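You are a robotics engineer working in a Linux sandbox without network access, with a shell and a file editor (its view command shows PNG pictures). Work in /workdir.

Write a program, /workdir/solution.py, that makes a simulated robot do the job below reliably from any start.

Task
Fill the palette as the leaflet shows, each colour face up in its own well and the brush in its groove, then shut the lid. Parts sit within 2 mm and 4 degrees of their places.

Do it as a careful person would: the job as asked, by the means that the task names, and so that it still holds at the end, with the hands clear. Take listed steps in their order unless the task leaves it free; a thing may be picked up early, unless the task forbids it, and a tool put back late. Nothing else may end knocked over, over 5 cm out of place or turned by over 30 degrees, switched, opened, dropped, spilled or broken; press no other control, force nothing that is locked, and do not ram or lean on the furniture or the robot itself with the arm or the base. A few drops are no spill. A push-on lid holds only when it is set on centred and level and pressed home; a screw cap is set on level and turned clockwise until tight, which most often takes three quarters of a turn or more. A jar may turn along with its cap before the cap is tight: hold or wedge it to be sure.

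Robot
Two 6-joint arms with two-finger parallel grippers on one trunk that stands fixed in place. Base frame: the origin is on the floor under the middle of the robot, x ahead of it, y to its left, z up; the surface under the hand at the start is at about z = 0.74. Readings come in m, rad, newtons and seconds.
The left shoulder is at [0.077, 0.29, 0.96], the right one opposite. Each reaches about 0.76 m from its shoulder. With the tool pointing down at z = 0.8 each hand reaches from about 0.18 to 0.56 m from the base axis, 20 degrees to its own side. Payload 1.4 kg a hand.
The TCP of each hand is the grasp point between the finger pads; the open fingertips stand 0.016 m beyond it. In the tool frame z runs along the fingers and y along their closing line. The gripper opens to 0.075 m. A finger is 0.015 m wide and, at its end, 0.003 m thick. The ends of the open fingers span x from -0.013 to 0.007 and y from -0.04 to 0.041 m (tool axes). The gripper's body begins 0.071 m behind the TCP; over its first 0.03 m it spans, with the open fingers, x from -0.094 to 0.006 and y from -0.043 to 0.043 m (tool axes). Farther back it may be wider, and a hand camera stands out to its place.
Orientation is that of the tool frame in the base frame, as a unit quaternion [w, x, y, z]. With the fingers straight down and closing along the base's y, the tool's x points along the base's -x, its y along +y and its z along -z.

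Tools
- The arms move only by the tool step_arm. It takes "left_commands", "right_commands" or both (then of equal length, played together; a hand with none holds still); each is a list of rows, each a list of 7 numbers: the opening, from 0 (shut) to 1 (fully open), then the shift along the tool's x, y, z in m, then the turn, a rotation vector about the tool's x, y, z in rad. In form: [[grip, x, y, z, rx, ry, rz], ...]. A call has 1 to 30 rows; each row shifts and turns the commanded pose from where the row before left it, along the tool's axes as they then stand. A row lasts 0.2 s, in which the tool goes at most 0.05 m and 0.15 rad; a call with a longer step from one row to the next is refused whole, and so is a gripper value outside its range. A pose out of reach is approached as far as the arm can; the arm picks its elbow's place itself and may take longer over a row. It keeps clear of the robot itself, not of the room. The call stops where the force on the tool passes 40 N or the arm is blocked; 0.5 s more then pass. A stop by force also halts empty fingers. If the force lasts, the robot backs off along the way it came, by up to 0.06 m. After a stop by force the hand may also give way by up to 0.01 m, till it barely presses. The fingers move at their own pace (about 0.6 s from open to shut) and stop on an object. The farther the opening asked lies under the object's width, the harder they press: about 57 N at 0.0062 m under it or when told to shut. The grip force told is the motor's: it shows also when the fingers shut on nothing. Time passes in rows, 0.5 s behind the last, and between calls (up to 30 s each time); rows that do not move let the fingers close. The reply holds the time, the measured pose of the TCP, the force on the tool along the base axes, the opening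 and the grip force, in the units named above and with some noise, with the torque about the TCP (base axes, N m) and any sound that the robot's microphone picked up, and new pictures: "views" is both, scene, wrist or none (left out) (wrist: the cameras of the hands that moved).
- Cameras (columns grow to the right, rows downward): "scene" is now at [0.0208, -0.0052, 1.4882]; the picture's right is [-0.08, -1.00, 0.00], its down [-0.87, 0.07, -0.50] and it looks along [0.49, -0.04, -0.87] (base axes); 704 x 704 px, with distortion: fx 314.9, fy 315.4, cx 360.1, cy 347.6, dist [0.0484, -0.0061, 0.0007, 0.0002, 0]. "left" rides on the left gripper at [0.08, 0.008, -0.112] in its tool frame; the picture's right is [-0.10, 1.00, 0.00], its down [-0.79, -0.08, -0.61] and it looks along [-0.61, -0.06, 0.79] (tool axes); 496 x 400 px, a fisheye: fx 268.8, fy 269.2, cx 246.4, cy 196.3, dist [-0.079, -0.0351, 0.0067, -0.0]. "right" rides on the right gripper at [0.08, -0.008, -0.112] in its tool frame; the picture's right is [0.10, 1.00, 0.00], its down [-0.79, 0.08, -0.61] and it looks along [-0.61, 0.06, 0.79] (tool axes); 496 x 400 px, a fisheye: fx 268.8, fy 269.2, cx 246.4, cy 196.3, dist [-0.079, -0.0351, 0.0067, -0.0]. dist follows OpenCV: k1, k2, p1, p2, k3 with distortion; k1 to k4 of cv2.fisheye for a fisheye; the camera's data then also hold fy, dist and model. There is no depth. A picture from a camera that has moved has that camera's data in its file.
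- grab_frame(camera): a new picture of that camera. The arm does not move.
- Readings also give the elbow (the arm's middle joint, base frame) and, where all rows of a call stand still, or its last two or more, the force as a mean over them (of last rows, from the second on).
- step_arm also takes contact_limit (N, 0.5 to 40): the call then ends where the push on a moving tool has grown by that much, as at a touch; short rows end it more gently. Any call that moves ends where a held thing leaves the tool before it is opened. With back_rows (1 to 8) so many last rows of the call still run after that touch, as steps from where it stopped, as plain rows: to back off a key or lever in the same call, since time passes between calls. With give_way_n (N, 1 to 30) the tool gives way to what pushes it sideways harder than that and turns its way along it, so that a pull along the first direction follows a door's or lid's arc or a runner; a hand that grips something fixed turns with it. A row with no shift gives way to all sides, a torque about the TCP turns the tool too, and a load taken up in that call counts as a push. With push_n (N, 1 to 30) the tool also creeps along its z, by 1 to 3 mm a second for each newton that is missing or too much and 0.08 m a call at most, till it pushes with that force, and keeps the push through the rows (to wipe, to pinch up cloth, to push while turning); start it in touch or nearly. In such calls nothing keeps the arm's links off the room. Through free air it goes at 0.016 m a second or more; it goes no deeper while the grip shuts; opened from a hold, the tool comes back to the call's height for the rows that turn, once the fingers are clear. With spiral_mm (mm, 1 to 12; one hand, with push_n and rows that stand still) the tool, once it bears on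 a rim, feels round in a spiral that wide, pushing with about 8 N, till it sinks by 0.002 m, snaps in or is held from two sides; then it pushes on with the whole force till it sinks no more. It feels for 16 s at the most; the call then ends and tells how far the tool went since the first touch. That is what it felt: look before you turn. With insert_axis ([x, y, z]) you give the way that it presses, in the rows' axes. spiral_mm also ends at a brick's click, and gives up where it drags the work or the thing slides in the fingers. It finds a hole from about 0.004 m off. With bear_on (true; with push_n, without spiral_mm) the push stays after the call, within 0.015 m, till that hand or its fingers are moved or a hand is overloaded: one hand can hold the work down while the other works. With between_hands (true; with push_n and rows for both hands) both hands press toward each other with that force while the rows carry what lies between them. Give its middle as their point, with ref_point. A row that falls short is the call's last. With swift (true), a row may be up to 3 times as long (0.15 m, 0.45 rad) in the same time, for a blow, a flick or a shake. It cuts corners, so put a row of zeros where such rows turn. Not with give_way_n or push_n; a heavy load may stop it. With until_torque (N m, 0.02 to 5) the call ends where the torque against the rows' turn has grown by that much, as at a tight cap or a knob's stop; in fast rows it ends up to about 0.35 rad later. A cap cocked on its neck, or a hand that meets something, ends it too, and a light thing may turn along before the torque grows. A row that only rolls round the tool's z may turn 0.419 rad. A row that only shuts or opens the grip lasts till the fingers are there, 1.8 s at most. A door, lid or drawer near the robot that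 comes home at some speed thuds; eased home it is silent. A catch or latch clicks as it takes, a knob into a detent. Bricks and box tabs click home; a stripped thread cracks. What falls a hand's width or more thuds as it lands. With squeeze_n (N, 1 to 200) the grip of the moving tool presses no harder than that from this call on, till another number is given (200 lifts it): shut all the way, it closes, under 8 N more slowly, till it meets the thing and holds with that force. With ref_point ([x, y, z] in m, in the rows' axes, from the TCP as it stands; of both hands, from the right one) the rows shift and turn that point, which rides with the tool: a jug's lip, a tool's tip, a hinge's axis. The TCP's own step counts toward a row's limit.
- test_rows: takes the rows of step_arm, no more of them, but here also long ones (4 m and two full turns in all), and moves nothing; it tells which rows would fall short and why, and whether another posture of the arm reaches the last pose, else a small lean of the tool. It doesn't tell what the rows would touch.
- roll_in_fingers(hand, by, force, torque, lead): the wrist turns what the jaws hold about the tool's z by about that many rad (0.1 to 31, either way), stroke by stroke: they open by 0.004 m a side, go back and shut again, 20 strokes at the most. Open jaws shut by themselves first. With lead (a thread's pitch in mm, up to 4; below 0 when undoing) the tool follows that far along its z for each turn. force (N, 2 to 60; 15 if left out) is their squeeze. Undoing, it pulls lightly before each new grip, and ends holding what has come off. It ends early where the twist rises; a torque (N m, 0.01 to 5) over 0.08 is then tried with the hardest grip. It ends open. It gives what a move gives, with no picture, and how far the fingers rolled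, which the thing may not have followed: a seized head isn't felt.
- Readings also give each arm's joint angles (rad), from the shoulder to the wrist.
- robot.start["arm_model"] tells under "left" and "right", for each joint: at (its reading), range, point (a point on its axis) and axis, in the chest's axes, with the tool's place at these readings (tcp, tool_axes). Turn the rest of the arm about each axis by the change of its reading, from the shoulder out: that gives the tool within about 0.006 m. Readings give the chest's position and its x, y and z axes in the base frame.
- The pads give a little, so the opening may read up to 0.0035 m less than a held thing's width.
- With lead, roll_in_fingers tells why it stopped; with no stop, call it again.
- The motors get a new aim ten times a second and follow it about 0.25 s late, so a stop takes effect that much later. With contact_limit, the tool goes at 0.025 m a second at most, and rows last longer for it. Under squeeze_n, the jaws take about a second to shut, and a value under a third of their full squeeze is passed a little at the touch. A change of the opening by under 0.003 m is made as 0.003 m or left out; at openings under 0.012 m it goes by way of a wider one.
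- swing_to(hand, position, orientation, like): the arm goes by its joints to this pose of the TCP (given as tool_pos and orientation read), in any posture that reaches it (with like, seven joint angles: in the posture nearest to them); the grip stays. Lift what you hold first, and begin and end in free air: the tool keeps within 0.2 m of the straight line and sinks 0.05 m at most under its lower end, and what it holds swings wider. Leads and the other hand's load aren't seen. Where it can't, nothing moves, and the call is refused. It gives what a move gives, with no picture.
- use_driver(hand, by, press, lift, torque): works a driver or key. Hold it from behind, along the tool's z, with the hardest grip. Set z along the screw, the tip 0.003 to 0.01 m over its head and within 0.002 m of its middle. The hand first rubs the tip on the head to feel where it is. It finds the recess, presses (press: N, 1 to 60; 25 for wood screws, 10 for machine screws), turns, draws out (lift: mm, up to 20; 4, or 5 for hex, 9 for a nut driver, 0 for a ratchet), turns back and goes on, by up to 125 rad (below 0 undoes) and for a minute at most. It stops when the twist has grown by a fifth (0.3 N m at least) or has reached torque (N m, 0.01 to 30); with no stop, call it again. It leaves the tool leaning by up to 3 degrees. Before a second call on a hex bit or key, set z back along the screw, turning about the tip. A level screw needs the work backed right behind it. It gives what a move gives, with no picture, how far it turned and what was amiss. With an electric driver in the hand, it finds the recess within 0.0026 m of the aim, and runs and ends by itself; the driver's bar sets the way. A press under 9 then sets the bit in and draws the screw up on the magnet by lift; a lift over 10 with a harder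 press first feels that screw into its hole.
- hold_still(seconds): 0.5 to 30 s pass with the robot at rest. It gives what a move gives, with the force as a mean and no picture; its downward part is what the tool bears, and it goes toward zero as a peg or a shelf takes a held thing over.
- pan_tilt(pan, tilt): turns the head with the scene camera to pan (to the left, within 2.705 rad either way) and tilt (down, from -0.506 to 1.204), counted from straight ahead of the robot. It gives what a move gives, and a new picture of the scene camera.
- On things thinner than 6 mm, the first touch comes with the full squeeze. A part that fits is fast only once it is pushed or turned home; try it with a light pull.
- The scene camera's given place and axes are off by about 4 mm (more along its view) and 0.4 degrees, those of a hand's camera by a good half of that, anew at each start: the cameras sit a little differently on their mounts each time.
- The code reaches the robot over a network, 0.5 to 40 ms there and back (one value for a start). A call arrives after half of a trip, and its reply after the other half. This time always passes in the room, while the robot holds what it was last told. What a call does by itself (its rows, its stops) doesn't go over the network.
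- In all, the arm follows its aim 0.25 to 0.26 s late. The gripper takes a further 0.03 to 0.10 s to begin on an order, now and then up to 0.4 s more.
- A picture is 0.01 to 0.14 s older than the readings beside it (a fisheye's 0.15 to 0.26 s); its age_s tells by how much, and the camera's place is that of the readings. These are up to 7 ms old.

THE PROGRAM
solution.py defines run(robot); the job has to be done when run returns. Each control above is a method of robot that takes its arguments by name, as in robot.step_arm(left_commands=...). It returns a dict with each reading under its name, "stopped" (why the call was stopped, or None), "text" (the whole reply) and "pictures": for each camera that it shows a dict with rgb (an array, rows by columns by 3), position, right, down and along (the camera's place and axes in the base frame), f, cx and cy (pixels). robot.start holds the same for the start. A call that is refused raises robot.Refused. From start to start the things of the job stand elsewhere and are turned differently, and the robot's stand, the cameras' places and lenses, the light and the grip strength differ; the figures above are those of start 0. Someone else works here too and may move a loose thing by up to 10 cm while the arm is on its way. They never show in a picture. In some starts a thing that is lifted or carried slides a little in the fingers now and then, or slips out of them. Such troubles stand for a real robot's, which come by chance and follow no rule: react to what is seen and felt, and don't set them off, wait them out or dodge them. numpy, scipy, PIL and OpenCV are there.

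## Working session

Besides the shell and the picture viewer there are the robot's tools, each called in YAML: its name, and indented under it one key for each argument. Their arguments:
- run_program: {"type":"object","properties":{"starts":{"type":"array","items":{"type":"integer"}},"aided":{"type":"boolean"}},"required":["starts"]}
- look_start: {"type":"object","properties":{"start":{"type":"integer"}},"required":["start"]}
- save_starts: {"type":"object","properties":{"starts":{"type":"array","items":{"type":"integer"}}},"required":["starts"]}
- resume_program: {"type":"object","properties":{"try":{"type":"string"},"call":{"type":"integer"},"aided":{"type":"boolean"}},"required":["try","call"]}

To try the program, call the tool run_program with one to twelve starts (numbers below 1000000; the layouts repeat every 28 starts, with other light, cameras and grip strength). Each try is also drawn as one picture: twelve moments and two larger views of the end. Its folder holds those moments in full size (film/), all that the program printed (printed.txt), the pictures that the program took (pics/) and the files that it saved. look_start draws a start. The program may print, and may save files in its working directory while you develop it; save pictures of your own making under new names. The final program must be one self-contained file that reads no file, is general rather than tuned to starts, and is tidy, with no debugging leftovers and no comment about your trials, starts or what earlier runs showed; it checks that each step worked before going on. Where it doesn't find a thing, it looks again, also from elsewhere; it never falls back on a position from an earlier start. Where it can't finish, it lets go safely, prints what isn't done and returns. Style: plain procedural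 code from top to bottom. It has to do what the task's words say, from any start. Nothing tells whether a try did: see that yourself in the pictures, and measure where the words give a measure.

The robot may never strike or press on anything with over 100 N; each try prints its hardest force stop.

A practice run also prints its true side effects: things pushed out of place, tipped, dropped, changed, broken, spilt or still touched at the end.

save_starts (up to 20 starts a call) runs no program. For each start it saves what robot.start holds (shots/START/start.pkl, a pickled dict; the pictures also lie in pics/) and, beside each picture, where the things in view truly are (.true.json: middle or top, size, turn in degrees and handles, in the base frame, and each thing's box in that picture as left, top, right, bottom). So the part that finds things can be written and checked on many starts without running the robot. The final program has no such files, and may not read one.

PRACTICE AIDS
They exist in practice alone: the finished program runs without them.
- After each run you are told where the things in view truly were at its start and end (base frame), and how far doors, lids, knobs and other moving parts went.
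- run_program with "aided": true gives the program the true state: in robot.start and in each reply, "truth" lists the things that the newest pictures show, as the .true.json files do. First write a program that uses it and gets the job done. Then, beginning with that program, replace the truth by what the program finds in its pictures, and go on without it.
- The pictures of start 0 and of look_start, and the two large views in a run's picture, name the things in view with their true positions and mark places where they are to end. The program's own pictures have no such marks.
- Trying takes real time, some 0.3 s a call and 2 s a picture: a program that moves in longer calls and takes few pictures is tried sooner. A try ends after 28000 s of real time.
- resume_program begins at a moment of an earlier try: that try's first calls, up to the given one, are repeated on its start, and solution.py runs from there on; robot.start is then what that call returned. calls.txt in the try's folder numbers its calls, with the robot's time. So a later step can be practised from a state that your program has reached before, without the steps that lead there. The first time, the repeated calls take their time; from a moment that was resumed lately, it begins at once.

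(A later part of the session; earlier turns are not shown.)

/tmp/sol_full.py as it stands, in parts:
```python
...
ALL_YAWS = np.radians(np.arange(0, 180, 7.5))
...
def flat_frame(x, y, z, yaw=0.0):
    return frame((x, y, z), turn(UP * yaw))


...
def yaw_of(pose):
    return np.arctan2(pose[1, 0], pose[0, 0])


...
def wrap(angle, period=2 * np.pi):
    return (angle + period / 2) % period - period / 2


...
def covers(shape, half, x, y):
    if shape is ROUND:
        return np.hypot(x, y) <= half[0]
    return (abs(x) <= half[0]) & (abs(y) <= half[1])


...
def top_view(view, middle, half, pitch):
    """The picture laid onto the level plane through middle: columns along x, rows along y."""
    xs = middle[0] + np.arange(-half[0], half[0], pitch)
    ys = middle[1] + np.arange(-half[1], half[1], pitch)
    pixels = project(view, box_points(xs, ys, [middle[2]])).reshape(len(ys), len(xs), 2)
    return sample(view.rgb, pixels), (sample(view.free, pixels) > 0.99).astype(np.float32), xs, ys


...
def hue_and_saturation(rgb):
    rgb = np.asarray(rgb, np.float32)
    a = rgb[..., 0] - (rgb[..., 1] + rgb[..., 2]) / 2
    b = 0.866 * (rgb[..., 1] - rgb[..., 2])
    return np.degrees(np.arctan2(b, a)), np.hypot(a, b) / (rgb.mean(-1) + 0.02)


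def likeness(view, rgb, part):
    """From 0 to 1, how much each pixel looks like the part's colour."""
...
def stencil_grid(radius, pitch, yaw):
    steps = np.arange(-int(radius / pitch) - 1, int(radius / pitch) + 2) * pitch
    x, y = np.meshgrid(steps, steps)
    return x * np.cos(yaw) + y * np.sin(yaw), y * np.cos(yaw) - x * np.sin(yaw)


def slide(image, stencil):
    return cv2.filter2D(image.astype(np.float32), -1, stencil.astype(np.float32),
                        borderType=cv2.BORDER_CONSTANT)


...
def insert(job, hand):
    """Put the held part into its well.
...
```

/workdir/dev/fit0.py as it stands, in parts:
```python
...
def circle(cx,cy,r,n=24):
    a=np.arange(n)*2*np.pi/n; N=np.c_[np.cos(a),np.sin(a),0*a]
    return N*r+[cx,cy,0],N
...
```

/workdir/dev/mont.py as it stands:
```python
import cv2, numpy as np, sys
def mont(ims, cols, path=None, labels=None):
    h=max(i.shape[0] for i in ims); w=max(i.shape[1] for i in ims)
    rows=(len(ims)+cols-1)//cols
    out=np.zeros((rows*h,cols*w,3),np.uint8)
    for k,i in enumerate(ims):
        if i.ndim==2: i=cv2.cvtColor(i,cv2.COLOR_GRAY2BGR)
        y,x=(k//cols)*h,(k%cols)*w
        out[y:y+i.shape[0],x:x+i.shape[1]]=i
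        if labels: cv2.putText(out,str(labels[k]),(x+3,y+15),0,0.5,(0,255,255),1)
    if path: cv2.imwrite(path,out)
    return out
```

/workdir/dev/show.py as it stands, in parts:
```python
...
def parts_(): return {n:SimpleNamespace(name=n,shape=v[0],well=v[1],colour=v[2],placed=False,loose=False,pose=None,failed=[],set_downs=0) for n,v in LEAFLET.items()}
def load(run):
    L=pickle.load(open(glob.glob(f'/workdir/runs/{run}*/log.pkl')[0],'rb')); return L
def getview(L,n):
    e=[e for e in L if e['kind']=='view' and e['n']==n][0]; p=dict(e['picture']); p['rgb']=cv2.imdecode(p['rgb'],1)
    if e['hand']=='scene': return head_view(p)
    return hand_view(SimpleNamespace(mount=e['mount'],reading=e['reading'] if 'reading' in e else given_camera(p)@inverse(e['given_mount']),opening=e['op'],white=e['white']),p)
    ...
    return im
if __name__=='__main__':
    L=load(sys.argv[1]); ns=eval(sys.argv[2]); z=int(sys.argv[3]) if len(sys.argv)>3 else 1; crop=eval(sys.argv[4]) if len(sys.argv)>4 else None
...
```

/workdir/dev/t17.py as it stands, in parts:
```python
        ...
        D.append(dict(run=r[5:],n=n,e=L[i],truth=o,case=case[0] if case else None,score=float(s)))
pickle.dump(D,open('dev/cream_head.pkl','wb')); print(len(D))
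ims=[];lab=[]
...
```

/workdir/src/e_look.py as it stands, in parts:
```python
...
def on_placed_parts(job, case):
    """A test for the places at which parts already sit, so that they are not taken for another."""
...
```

View /workdir/view/a.png

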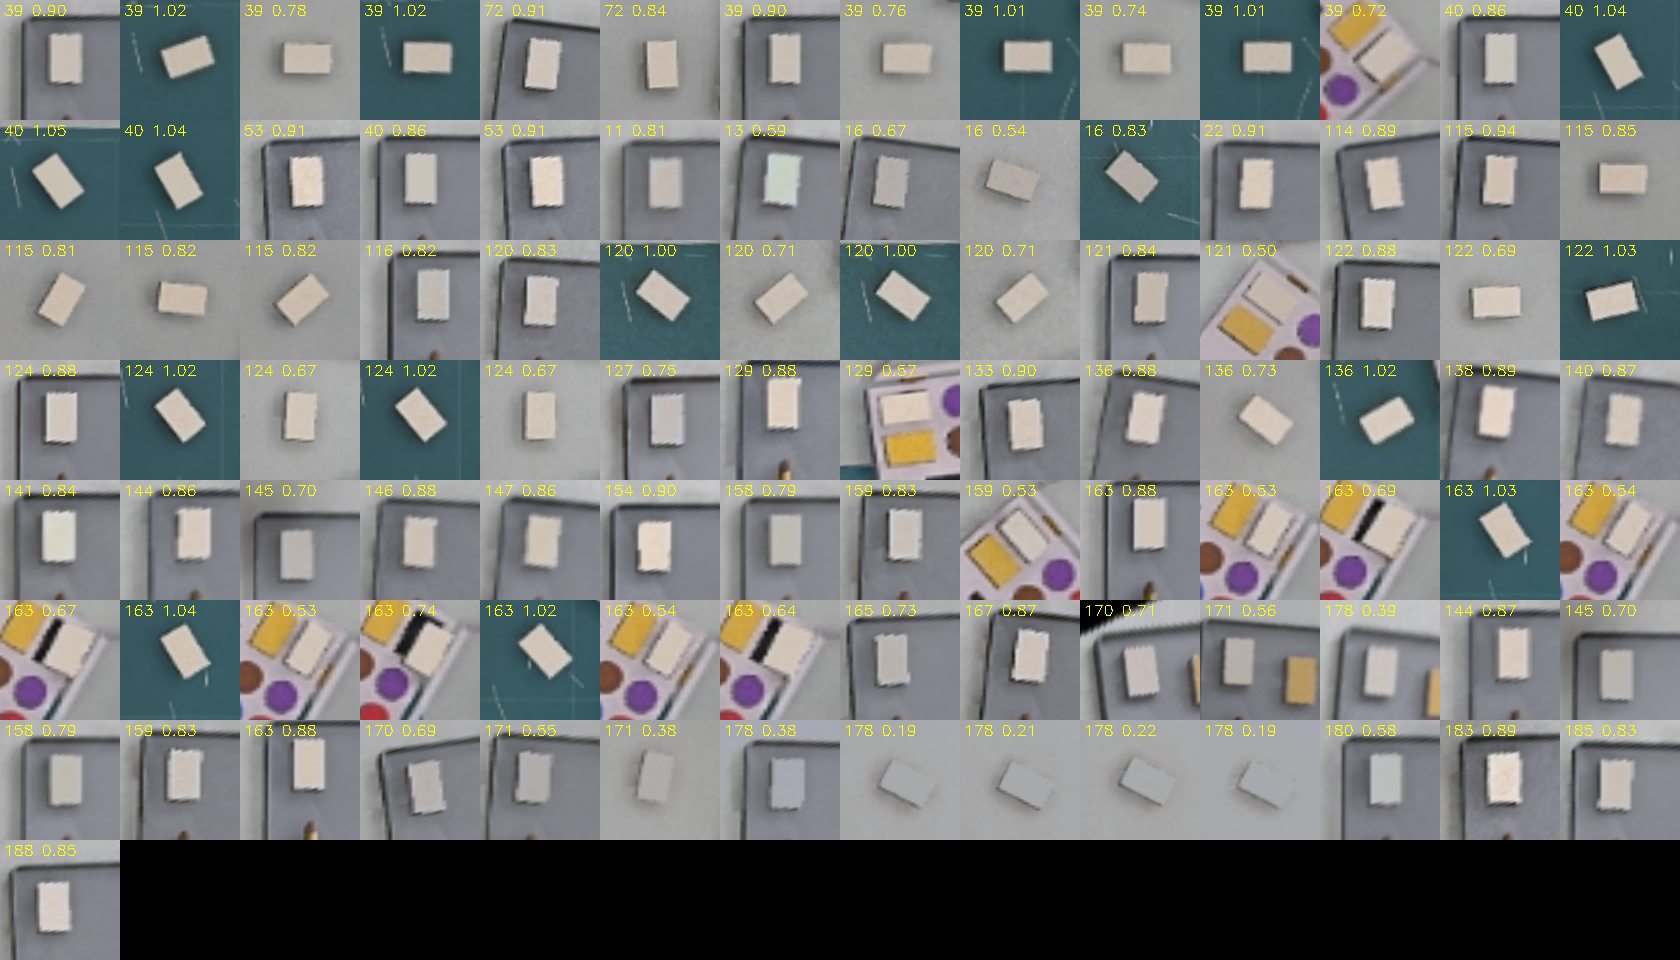

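```bash
cd /workdir && cat > dev/t18.py <<'E'
import sys; sys.path.insert(0,'dev')
from show import *
from multiprocessing import Pool
cv2.setNumThreads(1)
def pale_map(view,part,middle,half,yaws,P):
    shape = part.shape
    pitch = 0.0015 if view.near else 0.002
    top, seen, xs, ys = top_view(view, middle, np.add(half, shape.half[0]+0.01), pitch)
    level=np.log(top.mean(-1)+0.05)*seen
    hue,sat=hue_and_saturation(top)
    like=np.interp(top.mean(-1),P['lv'],[0,1])*np.interp(sat,[0.3,0.4],[1,0])*seen
    out=[]
    for yaw in yaws:
        x, y = stencil_grid(np.hypot(*shape.face) + 0.012, pitch, yaw)
        def mean(img,area,least=0.6): return slide(img,area)/np.maximum(slide(seen,area),1)
        inside = covers(shape, np.subtract(shape.face, P['in']), x, y)
        m=mean(level,inside); sp=np.sqrt(np.maximum(mean(level**2,inside)-m**2,0))
        rim=covers(shape,np.add(shape.face,P['o']),x,y)&~covers(shape,np.add(shape.face,P['i']),x,y)
        sides=[rim&(s*x>0)&(abs(y)<shape.face[1]) for s in (-1,1)]+[rim&(s*y>0)&(abs(x)<shape.face[0]) for s in (-1,1)]
        st=np.array([m-mean(level,a) for a in sides])
        c=np.maximum(st.min(0),0)
        c=np.sqrt(c*np.maximum(st.mean(0),0)) if P.get('geo') else c
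        out.append(c/(c+P['k']+P['s']*sp)*slide(like,inside)/inside.sum())
    out=np.array(out)
    allowed = (abs(xs - middle[0]) <= half[0]) & (abs(ys - middle[1]) <= half[1])[:, None]
    return out*allowed,xs,ys
D=pickle.load(open('dev/cream_head.pkl','rb')); part=parts_()['cream']
P=eval(sys.argv[1])
def one(d):
    v=getview([d['e']],d['n']); c=np.array(d['truth']['centre'])
    S,xs,ys=pale_map(v,part,(0.43,0,0.7515),(0.25,0.6),ALL_YAWS,P)
    s=S.max(0); X,Y=np.meshgrid(xs,ys); near=np.hypot(X-c[0],Y-c[1])<0.025
    a=np.unravel_index((s*near).argmax(),s.shape); far=np.hypot(X-c[0],Y-c[1])>0.035; b=np.unravel_index((s*far).argmax(),s.shape)
    dy=np.degrees(wrap(ALL_YAWS[S[:,a[0],a[1]].argmax()]-np.radians(d['truth']['yaw']),np.pi))
    return d['run'],d['n'],d['score'],s[a],s[b],(X[b].round(2),Y[b].round(2)),dy
if __name__=='__main__':
    R=Pool(2).map(one,D[::int(sys.argv[2])] if len(sys.argv)>2 else D)
    for r in sorted(R,key=lambda r:r[3]-r[4])[:16]: print('%s #%d old %.2f true %.2f false %.2f at %s dyaw %.0f'%r)
    print('true pct',np.percentile([r[3] for r in R],[0,5,25,50]).round(2),'false',np.percentile([r[4] for r in R],[50,75,95,100]).round(2),'dyaw',np.percentile([abs(r[6]) for r in R],[50,90,100]).round())
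E
time python dev/t18.py "dict(lv=[0.6,0.85],i=0.0,o=0.005,k=0.02,s=1.5,geo=1,**{'in':0.003})"
```

```text
026_start170 #18 old 0.71 true 0.00 false 0.79 at (np.float64(0.38), np.float64(-0.02)) dyaw 68
024_start121 #190 old 0.50 true 0.76 false 0.85 at (np.float64(0.43), np.float64(-0.12)) dyaw -22
025_start163 #269 old 0.53 true 0.79 false 0.87 at (np.float64(0.39), np.float64(0.03)) dyaw 0
025_start163 #172 old 0.53 true 0.79 false 0.87 at (np.float64(0.39), np.float64(0.03)) dyaw 1
027_start178 #149 old 0.19 true 0.67 false 0.75 at (np.float64(0.35), np.float64(-0.02)) dyaw 3
025_start159 #158 old 0.53 true 0.81 false 0.88 at (np.float64(0.54), np.float64(0.12)) dyaw -4
025_start163 #222 old 0.54 true 0.80 false 0.87 at (np.float64(0.39), np.float64(0.03)) dyaw 0
025_start163 #324 old 0.54 true 0.81 false 0.88 at (np.float64(0.39), np.float64(0.03)) dyaw 0
027_start178 #148 old 0.22 true 0.77 false 0.82 at (np.float64(0.36), np.float64(-0.02)) dyaw -4
027_start178 #146 old 0.19 true 0.74 false 0.77 at (np.float64(0.36), np.float64(-0.02)) dyaw -4
025_start163 #341 old 0.64 true 0.84 false 0.87 at (np.float64(0.39), np.float64(0.03)) dyaw 17
024_start124 #182 old 0.67 true 0.86 false 0.88 at (np.float64(0.41), np.float64(-0.02)) dyaw -1
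021_start39 #286 old 0.72 true 0.83 false 0.85 at (np.float64(0.44), np.float64(0.09)) dyaw -1
024_start129 #231 old 0.57 true 0.81 false 0.82 at (np.float64(0.42), np.float64(-0.07)) dyaw 7
025_start163 #194 old 0.69 true 0.86 false 0.87 at (np.float64(0.39), np.float64(0.03)) dyaw 13
024_start124 #164 old 0.67 true 0.87 false 0.88 at (np.float64(0.41), np.float64(-0.02)) dyaw -3
true pct [0.   0.77 0.88 0.91] false [0.84 0.87 0.88 0.88] dyaw [ 1.  5. 68.]
real	3m21.378s
user	6m5.695s
sys	0m3.858s
```

```bash
cd /workdir && cat > dev/t19.py <<'E'
import sys; sys.path.insert(0,'dev')
from show import *
from multiprocessing import Pool
cv2.setNumThreads(1)
def maps(view,part,middle,half,yaws):
    shape = part.shape
    pitch = 0.0015 if view.near else 0.002
    top, seen, xs, ys = top_view(view, middle, np.add(half, shape.half[0]+0.01), pitch)
    level=np.log(top.mean(-1)+0.05)*seen
    like=likeness(view,top,part)*seen
    A=[];B=[];C=[];E=[]
    for yaw in yaws:
        x, y = stencil_grid(np.hypot(*shape.face) + 0.012, pitch, yaw)
        def mean(img,area,least=0.0): return slide(img,area)/np.maximum(slide(seen,area),least*area.sum()+1e-3)
        inside = covers(shape, np.subtract(shape.face, 0.001), x, y)
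        around = covers(shape, np.add(shape.face, 0.008), x, y) & ~covers(shape, np.add(shape.face, 0.002), x, y)
        A.append(mean(like,inside,0.6)); B.append(mean(like,around,0.3))
        core = covers(shape, np.subtract(shape.face, 0.003), x, y)
        m=mean(level,core); sp=np.sqrt(np.maximum(mean(level**2,core)-m**2,0))
        rim=covers(shape,np.add(shape.face,0.005),x,y)&~covers(shape,shape.face,x,y)
        sides=[rim&(s*x>0)&(abs(y)<shape.face[1]) for s in (-1,1)]+[rim&(s*y>0)&(abs(x)<shape.face[0]) for s in (-1,1)]
        st=np.array([(m*slide(seen,a)-slide(level,a))/np.maximum(slide(seen,a),0.3*a.sum()) for a in sides])
        C.append(np.sqrt(np.maximum(st.min(0),0)*np.maximum(st.mean(0),0))); E.append(sp)
    allowed = (abs(xs - middle[0]) <= half[0]) & (abs(ys - middle[1]) <= half[1])[:, None]
    return np.array([A,B,C,E],np.float16),allowed,xs,ys
part=parts_()['cream']
def keep(M,allowed,xs,ys,c,case):
    X,Y=np.meshgrid(xs,ys)
    if case is not None:
        P=parts_()
        for p in P.values(): p.placed=p.name not in('cream','brush')
        allowed=allowed&~on_placed_parts(SimpleNamespace(parts=list(P.values())),SimpleNamespace(pose=case))(X,Y)
    A,B,C,E=M.astype(np.float32)
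    cand=((A-B>0.12)|(A*C/(C+0.02+1.5*E)>0.15))&allowed
    k,r,cc=np.nonzero(cand)
    return np.c_[A[cand],B[cand],C[cand],E[cand],xs[cc],ys[r],k].astype(np.float32)
def one(d):
    v=getview([d['e']],d['n']); c=np.array(d['truth']['centre'])
    case=None if d['case'] is None else flat_frame(*d['case']['centre'][:2],0.751,np.radians(d['case']['yaw']))
    return d['run'],d['n'],c,d['truth']['yaw'],keep(*maps(v,part,(0.43,0,0.7515),(0.25,0.6),ALL_YAWS),c,case)
if __name__=='__main__':
    D=[d for d in pickle.load(open('dev/cream_head.pkl','rb')) if d['run']!='026_start170']
    D=[d for k,d in enumerate(D) if d['score']<0.75 or k%4==0]
    pickle.dump(Pool(2).map(one,D),open('dev/cream_maps.pkl','wb'))
E
cat > dev/t20.py <<'E'
import pickle,numpy as np,sys
R=pickle.load(open(sys.argv[1],'rb'))
for f in sys.argv[2:]:
    out=[]
    for run,n,c,yaw,M in R:
        if not len(M): M=np.zeros((1,7))
        A,B,C,E,X,Y,K=M.T; s=eval(f); d=np.hypot(X-c[0],Y-c[1])
        a=(s*(d<0.03)).argmax(); b=(s*(d>0.04)).argmax()
        out.append((run,n,(s*(d<0.03))[a],(s*(d>0.04))[b],X[b],Y[b],(K[a]*7.5-yaw+90)%180-90))
    print(f)
    for r in sorted(out,key=lambda r:r[2]-r[3])[:7]: print('  %s #%d true %.2f false %.2f at %.2f %.2f dyaw %.0f'%r)
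    print('  true pct',np.percentile([r[2] for r in out],[0,5,25,50]).round(2),'false',np.percentile([r[3] for r in out],[50,75,95,100]).round(2),'dyaw',np.percentile([abs(r[6]) for r in out],[50,90,100]).round())
E
time python dev/t19.py; python dev/t20.py dev/cream_maps.pkl "A-B" "A*C/(C+0.02+1.5*E)" "(A-B+A*C/(C+0.02+1.5*E))/2" "(A-B+C/(C+0.02+3*E))/2" "np.minimum(A/0.6,1)*C/(C+0.02+4*E)"
```

```text
A-B
  027_start178 #149 true 0.07 false 0.29 at 0.50 0.51 dyaw -4
  027_start178 #147 true 0.11 false 0.31 at 0.50 0.51 dyaw -4
  027_start178 #146 true 0.09 false 0.29 at 0.50 0.51 dyaw -4
  027_start178 #148 true 0.13 false 0.29 at 0.50 0.51 dyaw -4
  024_start121 #190 true 0.41 false 0.48 at 0.67 0.48 dyaw -90
  025_start163 #269 true 0.44 false 0.50 at 0.39 0.04 dyaw -8
  025_start163 #172 true 0.45 false 0.51 at 0.38 0.04 dyaw -6
  true pct [0.07 0.12 0.47 0.63] false [0.45 0.5  0.53 0.55] dyaw [ 2.  7. 90.]
A*C/(C+0.02+1.5*E)
  027_start178 #149 true 0.32 false 0.36 at 0.35 -0.02 dyaw 3
  027_start178 #146 true 0.35 false 0.37 at 0.36 -0.02 dyaw -4
  027_start178 #148 true 0.39 false 0.39 at 0.36 -0.02 dyaw 3
  027_start178 #147 true 0.37 false 0.36 at 0.35 -0.01 dyaw -4
  023_start13 #162 true 0.64 false 0.59 at 0.45 -0.02 dyaw 2
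  027_start178 #139 true 0.44 false 0.36 at 0.36 -0.03 dyaw -2
  027_start180 #202 true 0.61 false 0.52 at 0.38 -0.01 dyaw 0
  true pct [0.32 0.38 0.68 0.83] false [0.58 0.63 0.64 0.65] dyaw [ 2.  7. 22.]
(A-B+A*C/(C+0.02+1.5*E))/2
  027_start178 #149 true 0.19 false 0.30 at 0.50 0.51 dyaw -4
  027_start178 #147 true 0.24 false 0.32 at 0.49 0.51 dyaw -4
  027_start178 #146 true 0.22 false 0.30 at 0.50 0.51 dyaw -4
  027_start178 #148 true 0.26 false 0.29 at 0.50 0.51 dyaw -4
  024_start129 #231 true 0.56 false 0.54 at 0.42 -0.07 dyaw 7
  024_start121 #190 true 0.51 false 0.49 at 0.44 -0.12 dyaw -22
  025_start163 #172 true 0.59 false 0.55 at 0.39 0.03 dyaw 1
  true pct [0.19 0.25 0.58 0.73] false [0.46 0.52 0.55 0.55] dyaw [ 2.  4. 22.]
(A-B+C/(C+0.02+3*E))/2
  027_start178 #149 true 0.35 false 0.44 at 0.50 0.51 dyaw 3
  024_start121 #190 true 0.50 false 0.58 at 0.44 -0.12 dyaw -22
  024_start129 #231 true 0.53 false 0.60 at 0.42 -0.07 dyaw 7
  025_start163 #172 true 0.57 false 0.64 at 0.39 0.03 dyaw 1
  025_start163 #269 true 0.57 false 0.64 at 0.39 0.03 dyaw 0
  025_start159 #158 true 0.55 false 0.61 at 0.54 0.12 dyaw -4
  025_start163 #324 true 0.58 false 0.64 at 0.39 0.03 dyaw 0
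  true pct [0.35 0.42 0.61 0.73] false [0.57 0.61 0.64 0.64] dyaw [ 2.  4. 22.]
np.minimum(A/0.6,1)*C/(C+0.02+4*E)
  024_start121 #190 true 0.65 false 0.75 at 0.43 -0.12 dyaw -22
  025_start163 #172 true 0.68 false 0.77 at 0.39 0.03 dyaw 1
  025_start163 #269 true 0.69 false 0.78 at 0.39 0.03 dyaw 0
  025_start159 #158 true 0.70 false 0.79 at 0.54 0.12 dyaw -4
  025_start163 #222 true 0.70 false 0.78 at 0.39 0.03 dyaw 0
  025_start163 #324 true 0.71 false 0.78 at 0.39 0.03 dyaw 0
  027_start178 #149 true 0.48 false 0.52 at 0.35 -0.02 dyaw 3
  true pct [0.48 0.59 0.72 0.82] false [0.71 0.77 0.79 0.81] dyaw [ 2.  7. 22.]
real	2m51.799s
user	5m5.670s
sys	0m7.129s
```

```bash
cd /workdir && cat > dev/t20.py <<'E'
import pickle,numpy as np,sys
R=pickle.load(open(sys.argv[1],'rb'))
D={(d['run'],d['n']):d for d in pickle.load(open('dev/cream_head.pkl','rb'))}
W=np.array([(x,y) for x in (0.029,-0.011,-0.051,-0.091) for y in (0.036,-0.004)]+[(0.083,-0.004)])
for f in sys.argv[3:]:
    out=[]
    for run,n,c,yaw,M in R:
        if not len(M): M=np.zeros((1,7))
        A,B,C,E,X,Y,K=M.T; s=eval(f); d=np.hypot(X-c[0],Y-c[1])
        cs=D.get((run,n),{}).get('case')
        if cs:
            a=np.radians(cs['yaw']); x=(X-cs['centre'][0])*np.cos(a)+(Y-cs['centre'][1])*np.sin(a); y=-(X-cs['centre'][0])*np.sin(a)+(Y-cs['centre'][1])*np.cos(a)
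            s=s*(np.hypot(x[:,None]-W[:,0],y[:,None]-W[:,1]).min(1)>float(sys.argv[2]))
        a=(s*(d<0.03)).argmax(); b=(s*(d>0.04)).argmax()
        out.append((run,n,(s*(d<0.03))[a],(s*(d>0.04))[b],X[b],Y[b],(K[a]*7.5-yaw+90)%180-90))
    print(f)
    for r in sorted(out,key=lambda r:r[2]-r[3])[:6]: print('  %s #%d true %.2f false %.2f at %.2f %.2f dyaw %.0f'%r)
    print('  true pct',np.percentile([r[2] for r in out],[0,5,25,50]).round(2),'false',np.percentile([r[3] for r in out],[50,75,95,100]).round(2),'dyaw',np.percentile([abs(r[6]) for r in out],[50,90,100]).round())
E
python dev/t20.py dev/cream_maps.pkl 0.026 "A-B" "np.minimum(A/0.6,1)*C/(C+0.02+4*E)" "np.minimum(A/0.5,1)*C/(C+0.01+6*E)" "np.minimum(A/0.5,1)*C/(C+0.01+10*E)"
```

```text
A-B
  027_start178 #149 true 0.07 false 0.29 at 0.50 0.51 dyaw -4
  027_start178 #147 true 0.11 false 0.31 at 0.50 0.51 dyaw -4
  027_start178 #146 true 0.09 false 0.29 at 0.50 0.51 dyaw -4
  027_start178 #148 true 0.13 false 0.29 at 0.50 0.51 dyaw -4
  024_start121 #190 true 0.41 false 0.48 at 0.67 0.48 dyaw -90
  025_start163 #269 true 0.44 false 0.50 at 0.39 0.04 dyaw -8
  true pct [0.07 0.12 0.47 0.63] false [0.45 0.5  0.53 0.55] dyaw [ 2.  7. 90.]
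np.minimum(A/0.6,1)*C/(C+0.02+4*E)
  024_start121 #190 true 0.65 false 0.75 at 0.43 -0.12 dyaw -22
  025_start163 #172 true 0.68 false 0.77 at 0.39 0.03 dyaw 1
  025_start163 #269 true 0.69 false 0.78 at 0.39 0.03 dyaw 0
  025_start159 #158 true 0.70 false 0.79 at 0.54 0.12 dyaw -4
  025_start163 #222 true 0.70 false 0.78 at 0.39 0.03 dyaw 0
  025_start163 #324 true 0.71 false 0.78 at 0.39 0.03 dyaw 0
  true pct [0.48 0.59 0.72 0.82] false [0.71 0.77 0.79 0.81] dyaw [ 2.  7. 22.]
np.minimum(A/0.5,1)*C/(C+0.01+6*E)
  025_start163 #269 true 0.65 false 0.75 at 0.39 0.03 dyaw 0
  025_start163 #172 true 0.64 false 0.73 at 0.39 0.03 dyaw 1
  024_start121 #190 true 0.62 false 0.71 at 0.43 -0.12 dyaw -22
  025_start159 #158 true 0.66 false 0.74 at 0.54 0.12 dyaw -4
  025_start163 #222 true 0.66 false 0.73 at 0.39 0.03 dyaw 0
  025_start163 #324 true 0.69 false 0.74 at 0.39 0.03 dyaw 0
  true pct [0.61 0.64 0.76 0.8 ] false [0.7  0.73 0.75 0.77] dyaw [ 2.  8. 22.]
np.minimum(A/0.5,1)*C/(C+0.01+10*E)
  025_start163 #269 true 0.54 false 0.66 at 0.39 0.03 dyaw 0
  025_start163 #172 true 0.52 false 0.64 at 0.39 0.03 dyaw 1
  024_start121 #190 true 0.51 false 0.61 at 0.43 -0.12 dyaw -22
  025_start159 #158 true 0.56 false 0.64 at 0.54 0.12 dyaw -4
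  025_start163 #222 true 0.55 false 0.63 at 0.39 0.03 dyaw 0
  025_start163 #324 true 0.58 false 0.64 at 0.39 0.03 dyaw 0
  true pct [0.51 0.54 0.67 0.72] false [0.59 0.63 0.67 0.69] dyaw [ 2.  8. 22.]
```

```bash
cd /workdir && python - <<'E'
import sys; sys.path.insert(0,'dev')
from show import *
D={(d['run'],d['n']):d for d in pickle.load(open('dev/cream_head.pkl','rb'))}
print(sum(d['case'] is None for d in D.values()),len(D))
ims=[]
for k,xy in ((('025_start163',269),(0.39,0.03)),(('027_start178',149),(0.35,-0.02)),(('024_start121',190),(0.43,-0.12)),(('025_start159',158),(0.54,0.12))):
    d=D[k]; print(d['case']); v=getview([d['e']],d['n'])
    top=top_view(v,(*xy,0.7515),(0.08,0.08),0.0005)[0]; im=np.ascontiguousarray(np.clip(top*170,0,255).astype(np.uint8)[...,::-1]); cv2.circle(im,(160,160),3,(0,0,255),-1); ims.append(im)
mont(ims,4,'view/a.png')
E
```

```text
0 99
{'name': 'palette case', 'centre': [0.462, -0.022, 0.745], 'size': [0.232, 0.12, 0.011], 'yaw': -60.0, 'tilt': 0, 'foot_top_z': [0.74, 0.751]}
{'name': 'palette case', 'centre': [0.442, 0.018, 0.745], 'size': [0.232, 0.12, 0.011], 'yaw': 2.0, 'tilt': 0, 'foot_top_z': [0.74, 0.751]}
{'name': 'palette case', 'centre': [0.523, -0.091, 0.745], 'size': [0.232, 0.12, 0.011], 'yaw': -143.0, 'tilt': 0, 'foot_top_z': [0.74, 0.751]}
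{'name': 'palette case', 'centre': [0.501, 0.029, 0.745], 'size': [0.232, 0.12, 0.011], 'yaw': -131.0, 'tilt': 0, 'foot_top_z': [0.74, 0.751]}
```

View /workdir/view/a.png

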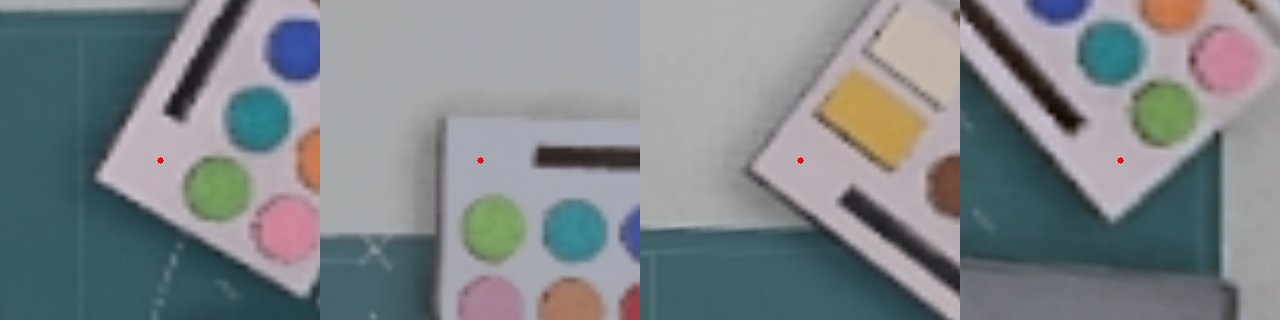

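```bash
cd /workdir && sed -i 's/+\[(0.083,-0.004)\])/+[(0.083,-0.004),(0.094,-0.041),(-0.094,-0.041)])/' dev/t20.py && python dev/t20.py dev/cream_maps.pkl 0.018 "A-B" "np.minimum(A/0.6,1)*C/(C+0.02+4*E)" "np.minimum(A/0.5,1)*C/(C+0.01+6*E)" "np.minimum(A/0.5,1)*C/(C+0.01+10*E)"  "np.minimum(A/0.5,1)*C/(C+0.01+6*E)*0.75+0.25*(A-B)"
```

```text
A-B
  027_start178 #149 true 0.07 false 0.29 at 0.50 0.51 dyaw -4
  027_start178 #147 true 0.11 false 0.31 at 0.50 0.51 dyaw -4
  027_start178 #146 true 0.09 false 0.29 at 0.50 0.51 dyaw -4
  027_start178 #148 true 0.13 false 0.29 at 0.50 0.51 dyaw -4
  024_start121 #190 true 0.41 false 0.48 at 0.67 0.48 dyaw -90
  027_start171 #160 true 0.30 false 0.35 at 0.54 0.52 dyaw -4
  true pct [0.07 0.12 0.47 0.63] false [0.41 0.45 0.5  0.55] dyaw [ 2.  7. 90.]
np.minimum(A/0.6,1)*C/(C+0.02+4*E)
  024_start129 #231 true 0.70 false 0.66 at 0.61 -0.10 dyaw 7
  027_start178 #149 true 0.48 false 0.40 at 0.50 0.51 dyaw 3
  024_start121 #190 true 0.65 false 0.54 at 0.57 -0.31 dyaw -22
  023_start16 #143 true 0.70 false 0.57 at 0.64 0.30 dyaw -3
  027_start178 #147 true 0.57 false 0.43 at 0.49 0.51 dyaw -4
  027_start185 #183 true 0.85 false 0.70 at 0.33 -0.60 dyaw 6
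  true pct [0.48 0.59 0.72 0.82] false [0.52 0.55 0.66 0.7 ] dyaw [ 2.  7. 22.]
np.minimum(A/0.5,1)*C/(C+0.01+6*E)
  024_start129 #231 true 0.67 false 0.63 at 0.61 -0.10 dyaw 7
  024_start121 #190 true 0.62 false 0.52 at 0.57 -0.31 dyaw -22
  023_start16 #143 true 0.67 false 0.53 at 0.64 0.30 dyaw -3
  027_start145 #151 true 0.85 false 0.70 at 0.34 -0.59 dyaw 0
  027_start185 #183 true 0.84 false 0.67 at 0.33 -0.60 dyaw 6
  025_start145 #148 true 0.85 false 0.67 at 0.34 -0.58 dyaw 0
  true pct [0.61 0.64 0.76 0.8 ] false [0.46 0.53 0.65 0.7 ] dyaw [ 2.  8. 22.]
np.minimum(A/0.5,1)*C/(C+0.01+10*E)
  024_start129 #231 true 0.56 false 0.52 at 0.61 -0.10 dyaw 7
  024_start121 #190 true 0.51 false 0.42 at 0.57 -0.31 dyaw -22
  023_start16 #143 true 0.56 false 0.42 at 0.67 0.42 dyaw -3
  025_start163 #269 true 0.54 false 0.34 at 0.48 -0.14 dyaw 0
  027_start145 #151 true 0.79 false 0.59 at 0.34 -0.59 dyaw 0
  025_start163 #172 true 0.52 false 0.32 at 0.48 -0.14 dyaw 1
  true pct [0.51 0.54 0.67 0.72] false [0.35 0.42 0.54 0.59] dyaw [ 2.  8. 22.]
np.minimum(A/0.5,1)*C/(C+0.01+6*E)*0.75+0.25*(A-B)
  024_start129 #231 true 0.58 false 0.55 at 0.61 -0.10 dyaw 7
  027_start178 #149 true 0.48 false 0.39 at 0.50 0.51 dyaw 3
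  024_start121 #190 true 0.54 false 0.46 at 0.57 -0.31 dyaw -22
  025_start159 #158 true 0.59 false 0.47 at 0.49 0.50 dyaw -4
  027_start178 #147 true 0.56 false 0.42 at 0.49 0.51 dyaw -4
  027_start178 #146 true 0.55 false 0.39 at 0.62 -0.25 dyaw -4
  true pct [0.48 0.55 0.66 0.76] false [0.43 0.45 0.56 0.59] dyaw [ 2.  5. 22.]
```

```bash
cd /workdir && cat > dev/t21.py <<'E'
import sys; sys.path.insert(0,'dev')
import t19
from t19 import *
import re
def one(d):
    v=getview([d['e']],d['n'])
    return d['run'],d['n'],d['c'],d['yaw'],keep(*maps(v,part,d['mid'],d['half'],d['yaws']),d['c'],None)
if __name__=='__main__':
    D=[]
    for r in sorted(glob.glob('runs/02[3-7]_*')):
        txt=open(r+'/dev.txt').read()
        ls=re.findall(r'#(\d+) spot cream (\S+)',txt)
        if not ls: continue
        L=pickle.load(open(r+'/log.pkl','rb'))
        for n,s in ls:
            n=int(n)
            f=[e for e in L if e['kind']=='part' and e['n']==n and e['name']=='cream']
            if not f or f[-1]['share']<0.6 or ('027_start178' in r and n>145): print('no fit',r,n,s); continue
            p=f[-1]['pose']; e=[e for e in L if e['kind']=='view' and e['n']==n][0]
            v=getview([e],n); eye=v.camera[:3,3]; c=eye+(p[:3,3]-eye)*(0.7515-eye[2])/(p[2,3]-eye[2])
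            D.append(dict(run=r[5:],n=n,e=e,c=c,yaw=np.degrees(yaw_of(p)),mid=(c[0]+.01,c[1]-.01,0.7515),half=(0.055,0.055),yaws=ALL_YAWS,old=float(s)))
    pickle.dump(Pool(2).map(one,D),open('dev/cream_near.pkl','wb')); print(len(D))
E
time python dev/t21.py | tail -12;  python dev/t20.py dev/cream_near.pkl 0 "A-B" "np.minimum(A/0.5,1)*C/(C+0.01+10*E)" "np.minimum(A/0.5,1)*C/(C+0.01+6*E)" "np.minimum(A/0.5,1)*C/(C+0.01+10*E)*0.5+0.5*(A-B)"; python dev/show.py 027_start178 "[150,151,152,153,154,155,156,157,158,159]" 1 None plain
```

```text
no fit runs/027_start178 160 0.49
no fit runs/027_start178 162 0.44
no fit runs/027_start178 164 0.50
no fit runs/027_start178 176 0.25
no fit runs/027_start178 179 0.21
no fit runs/027_start178 182 0.19
no fit runs/027_start178 185 0.14
no fit runs/027_start178 188 0.19
no fit runs/027_start178 200 0.21
no fit runs/027_start178 202 0.20
no fit runs/027_start178 204 0.15
72
A-B
  025_start163 #240 true 0.57 false 0.17 at 0.50 -0.07 dyaw -1
  025_start159 #159 true 0.57 false 0.14 at 0.53 -0.02 dyaw -84
  025_start163 #223 true 0.63 false 0.19 at 0.49 -0.13 dyaw 3
  025_start163 #173 true 0.66 false 0.21 at 0.49 -0.13 dyaw 3
  025_start163 #342 true 0.63 false 0.17 at 0.50 -0.07 dyaw 89
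  025_start163 #270 true 0.65 false 0.18 at 0.49 -0.13 dyaw 3
  true pct [0.53 0.61 0.88 0.97] false [0.   0.15 0.2  0.3 ] dyaw [ 2.  5. 89.]
np.minimum(A/0.5,1)*C/(C+0.01+10*E)
  024_start120 #148 true 0.23 false 0.18 at 0.37 -0.07 dyaw -5
  025_start163 #173 true 0.21 false 0.11 at 0.57 -0.04 dyaw -4
  025_start163 #223 true 0.20 false 0.09 at 0.57 -0.03 dyaw -19
  025_start163 #270 true 0.26 false 0.10 at 0.57 -0.04 dyaw -12
  024_start120 #164 true 0.28 false 0.11 at 0.37 -0.06 dyaw 3
  025_start163 #195 true 0.25 false 0.05 at 0.50 -0.08 dyaw -88
  true pct [0.2  0.24 0.51 0.6 ] false [0.   0.05 0.16 0.18] dyaw [ 3. 13. 89.]
np.minimum(A/0.5,1)*C/(C+0.01+6*E)
  024_start120 #148 true 0.32 false 0.26 at 0.37 -0.07 dyaw -5
  025_start163 #173 true 0.30 false 0.17 at 0.57 -0.04 dyaw -4
  025_start163 #223 true 0.30 false 0.14 at 0.57 -0.03 dyaw -19
  025_start163 #270 true 0.36 false 0.15 at 0.57 -0.04 dyaw -12
  024_start120 #164 true 0.39 false 0.15 at 0.37 -0.06 dyaw 3
  025_start163 #195 true 0.35 false 0.08 at 0.50 -0.08 dyaw -88
  true pct [0.3  0.34 0.63 0.71] false [0.   0.08 0.24 0.26] dyaw [ 3. 13. 89.]
np.minimum(A/0.5,1)*C/(C+0.01+10*E)*0.5+0.5*(A-B)
  025_start163 #195 true 0.36 false 0.09 at 0.50 -0.08 dyaw -88
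  025_start163 #270 true 0.37 false 0.10 at 0.49 -0.13 dyaw 3
  025_start163 #223 true 0.37 false 0.09 at 0.49 -0.13 dyaw 3
  025_start163 #173 true 0.40 false 0.11 at 0.49 -0.13 dyaw -4
  025_start163 #287 true 0.38 false 0.08 at 0.50 -0.07 dyaw -1
  025_start163 #325 true 0.41 false 0.11 at 0.49 -0.13 dyaw 3
  true pct [0.36 0.39 0.7  0.78] false [0.   0.09 0.15 0.19] dyaw [ 2.  5. 89.]
real	0m38.526s
user	0m59.605s
sys	0m3.467s
```

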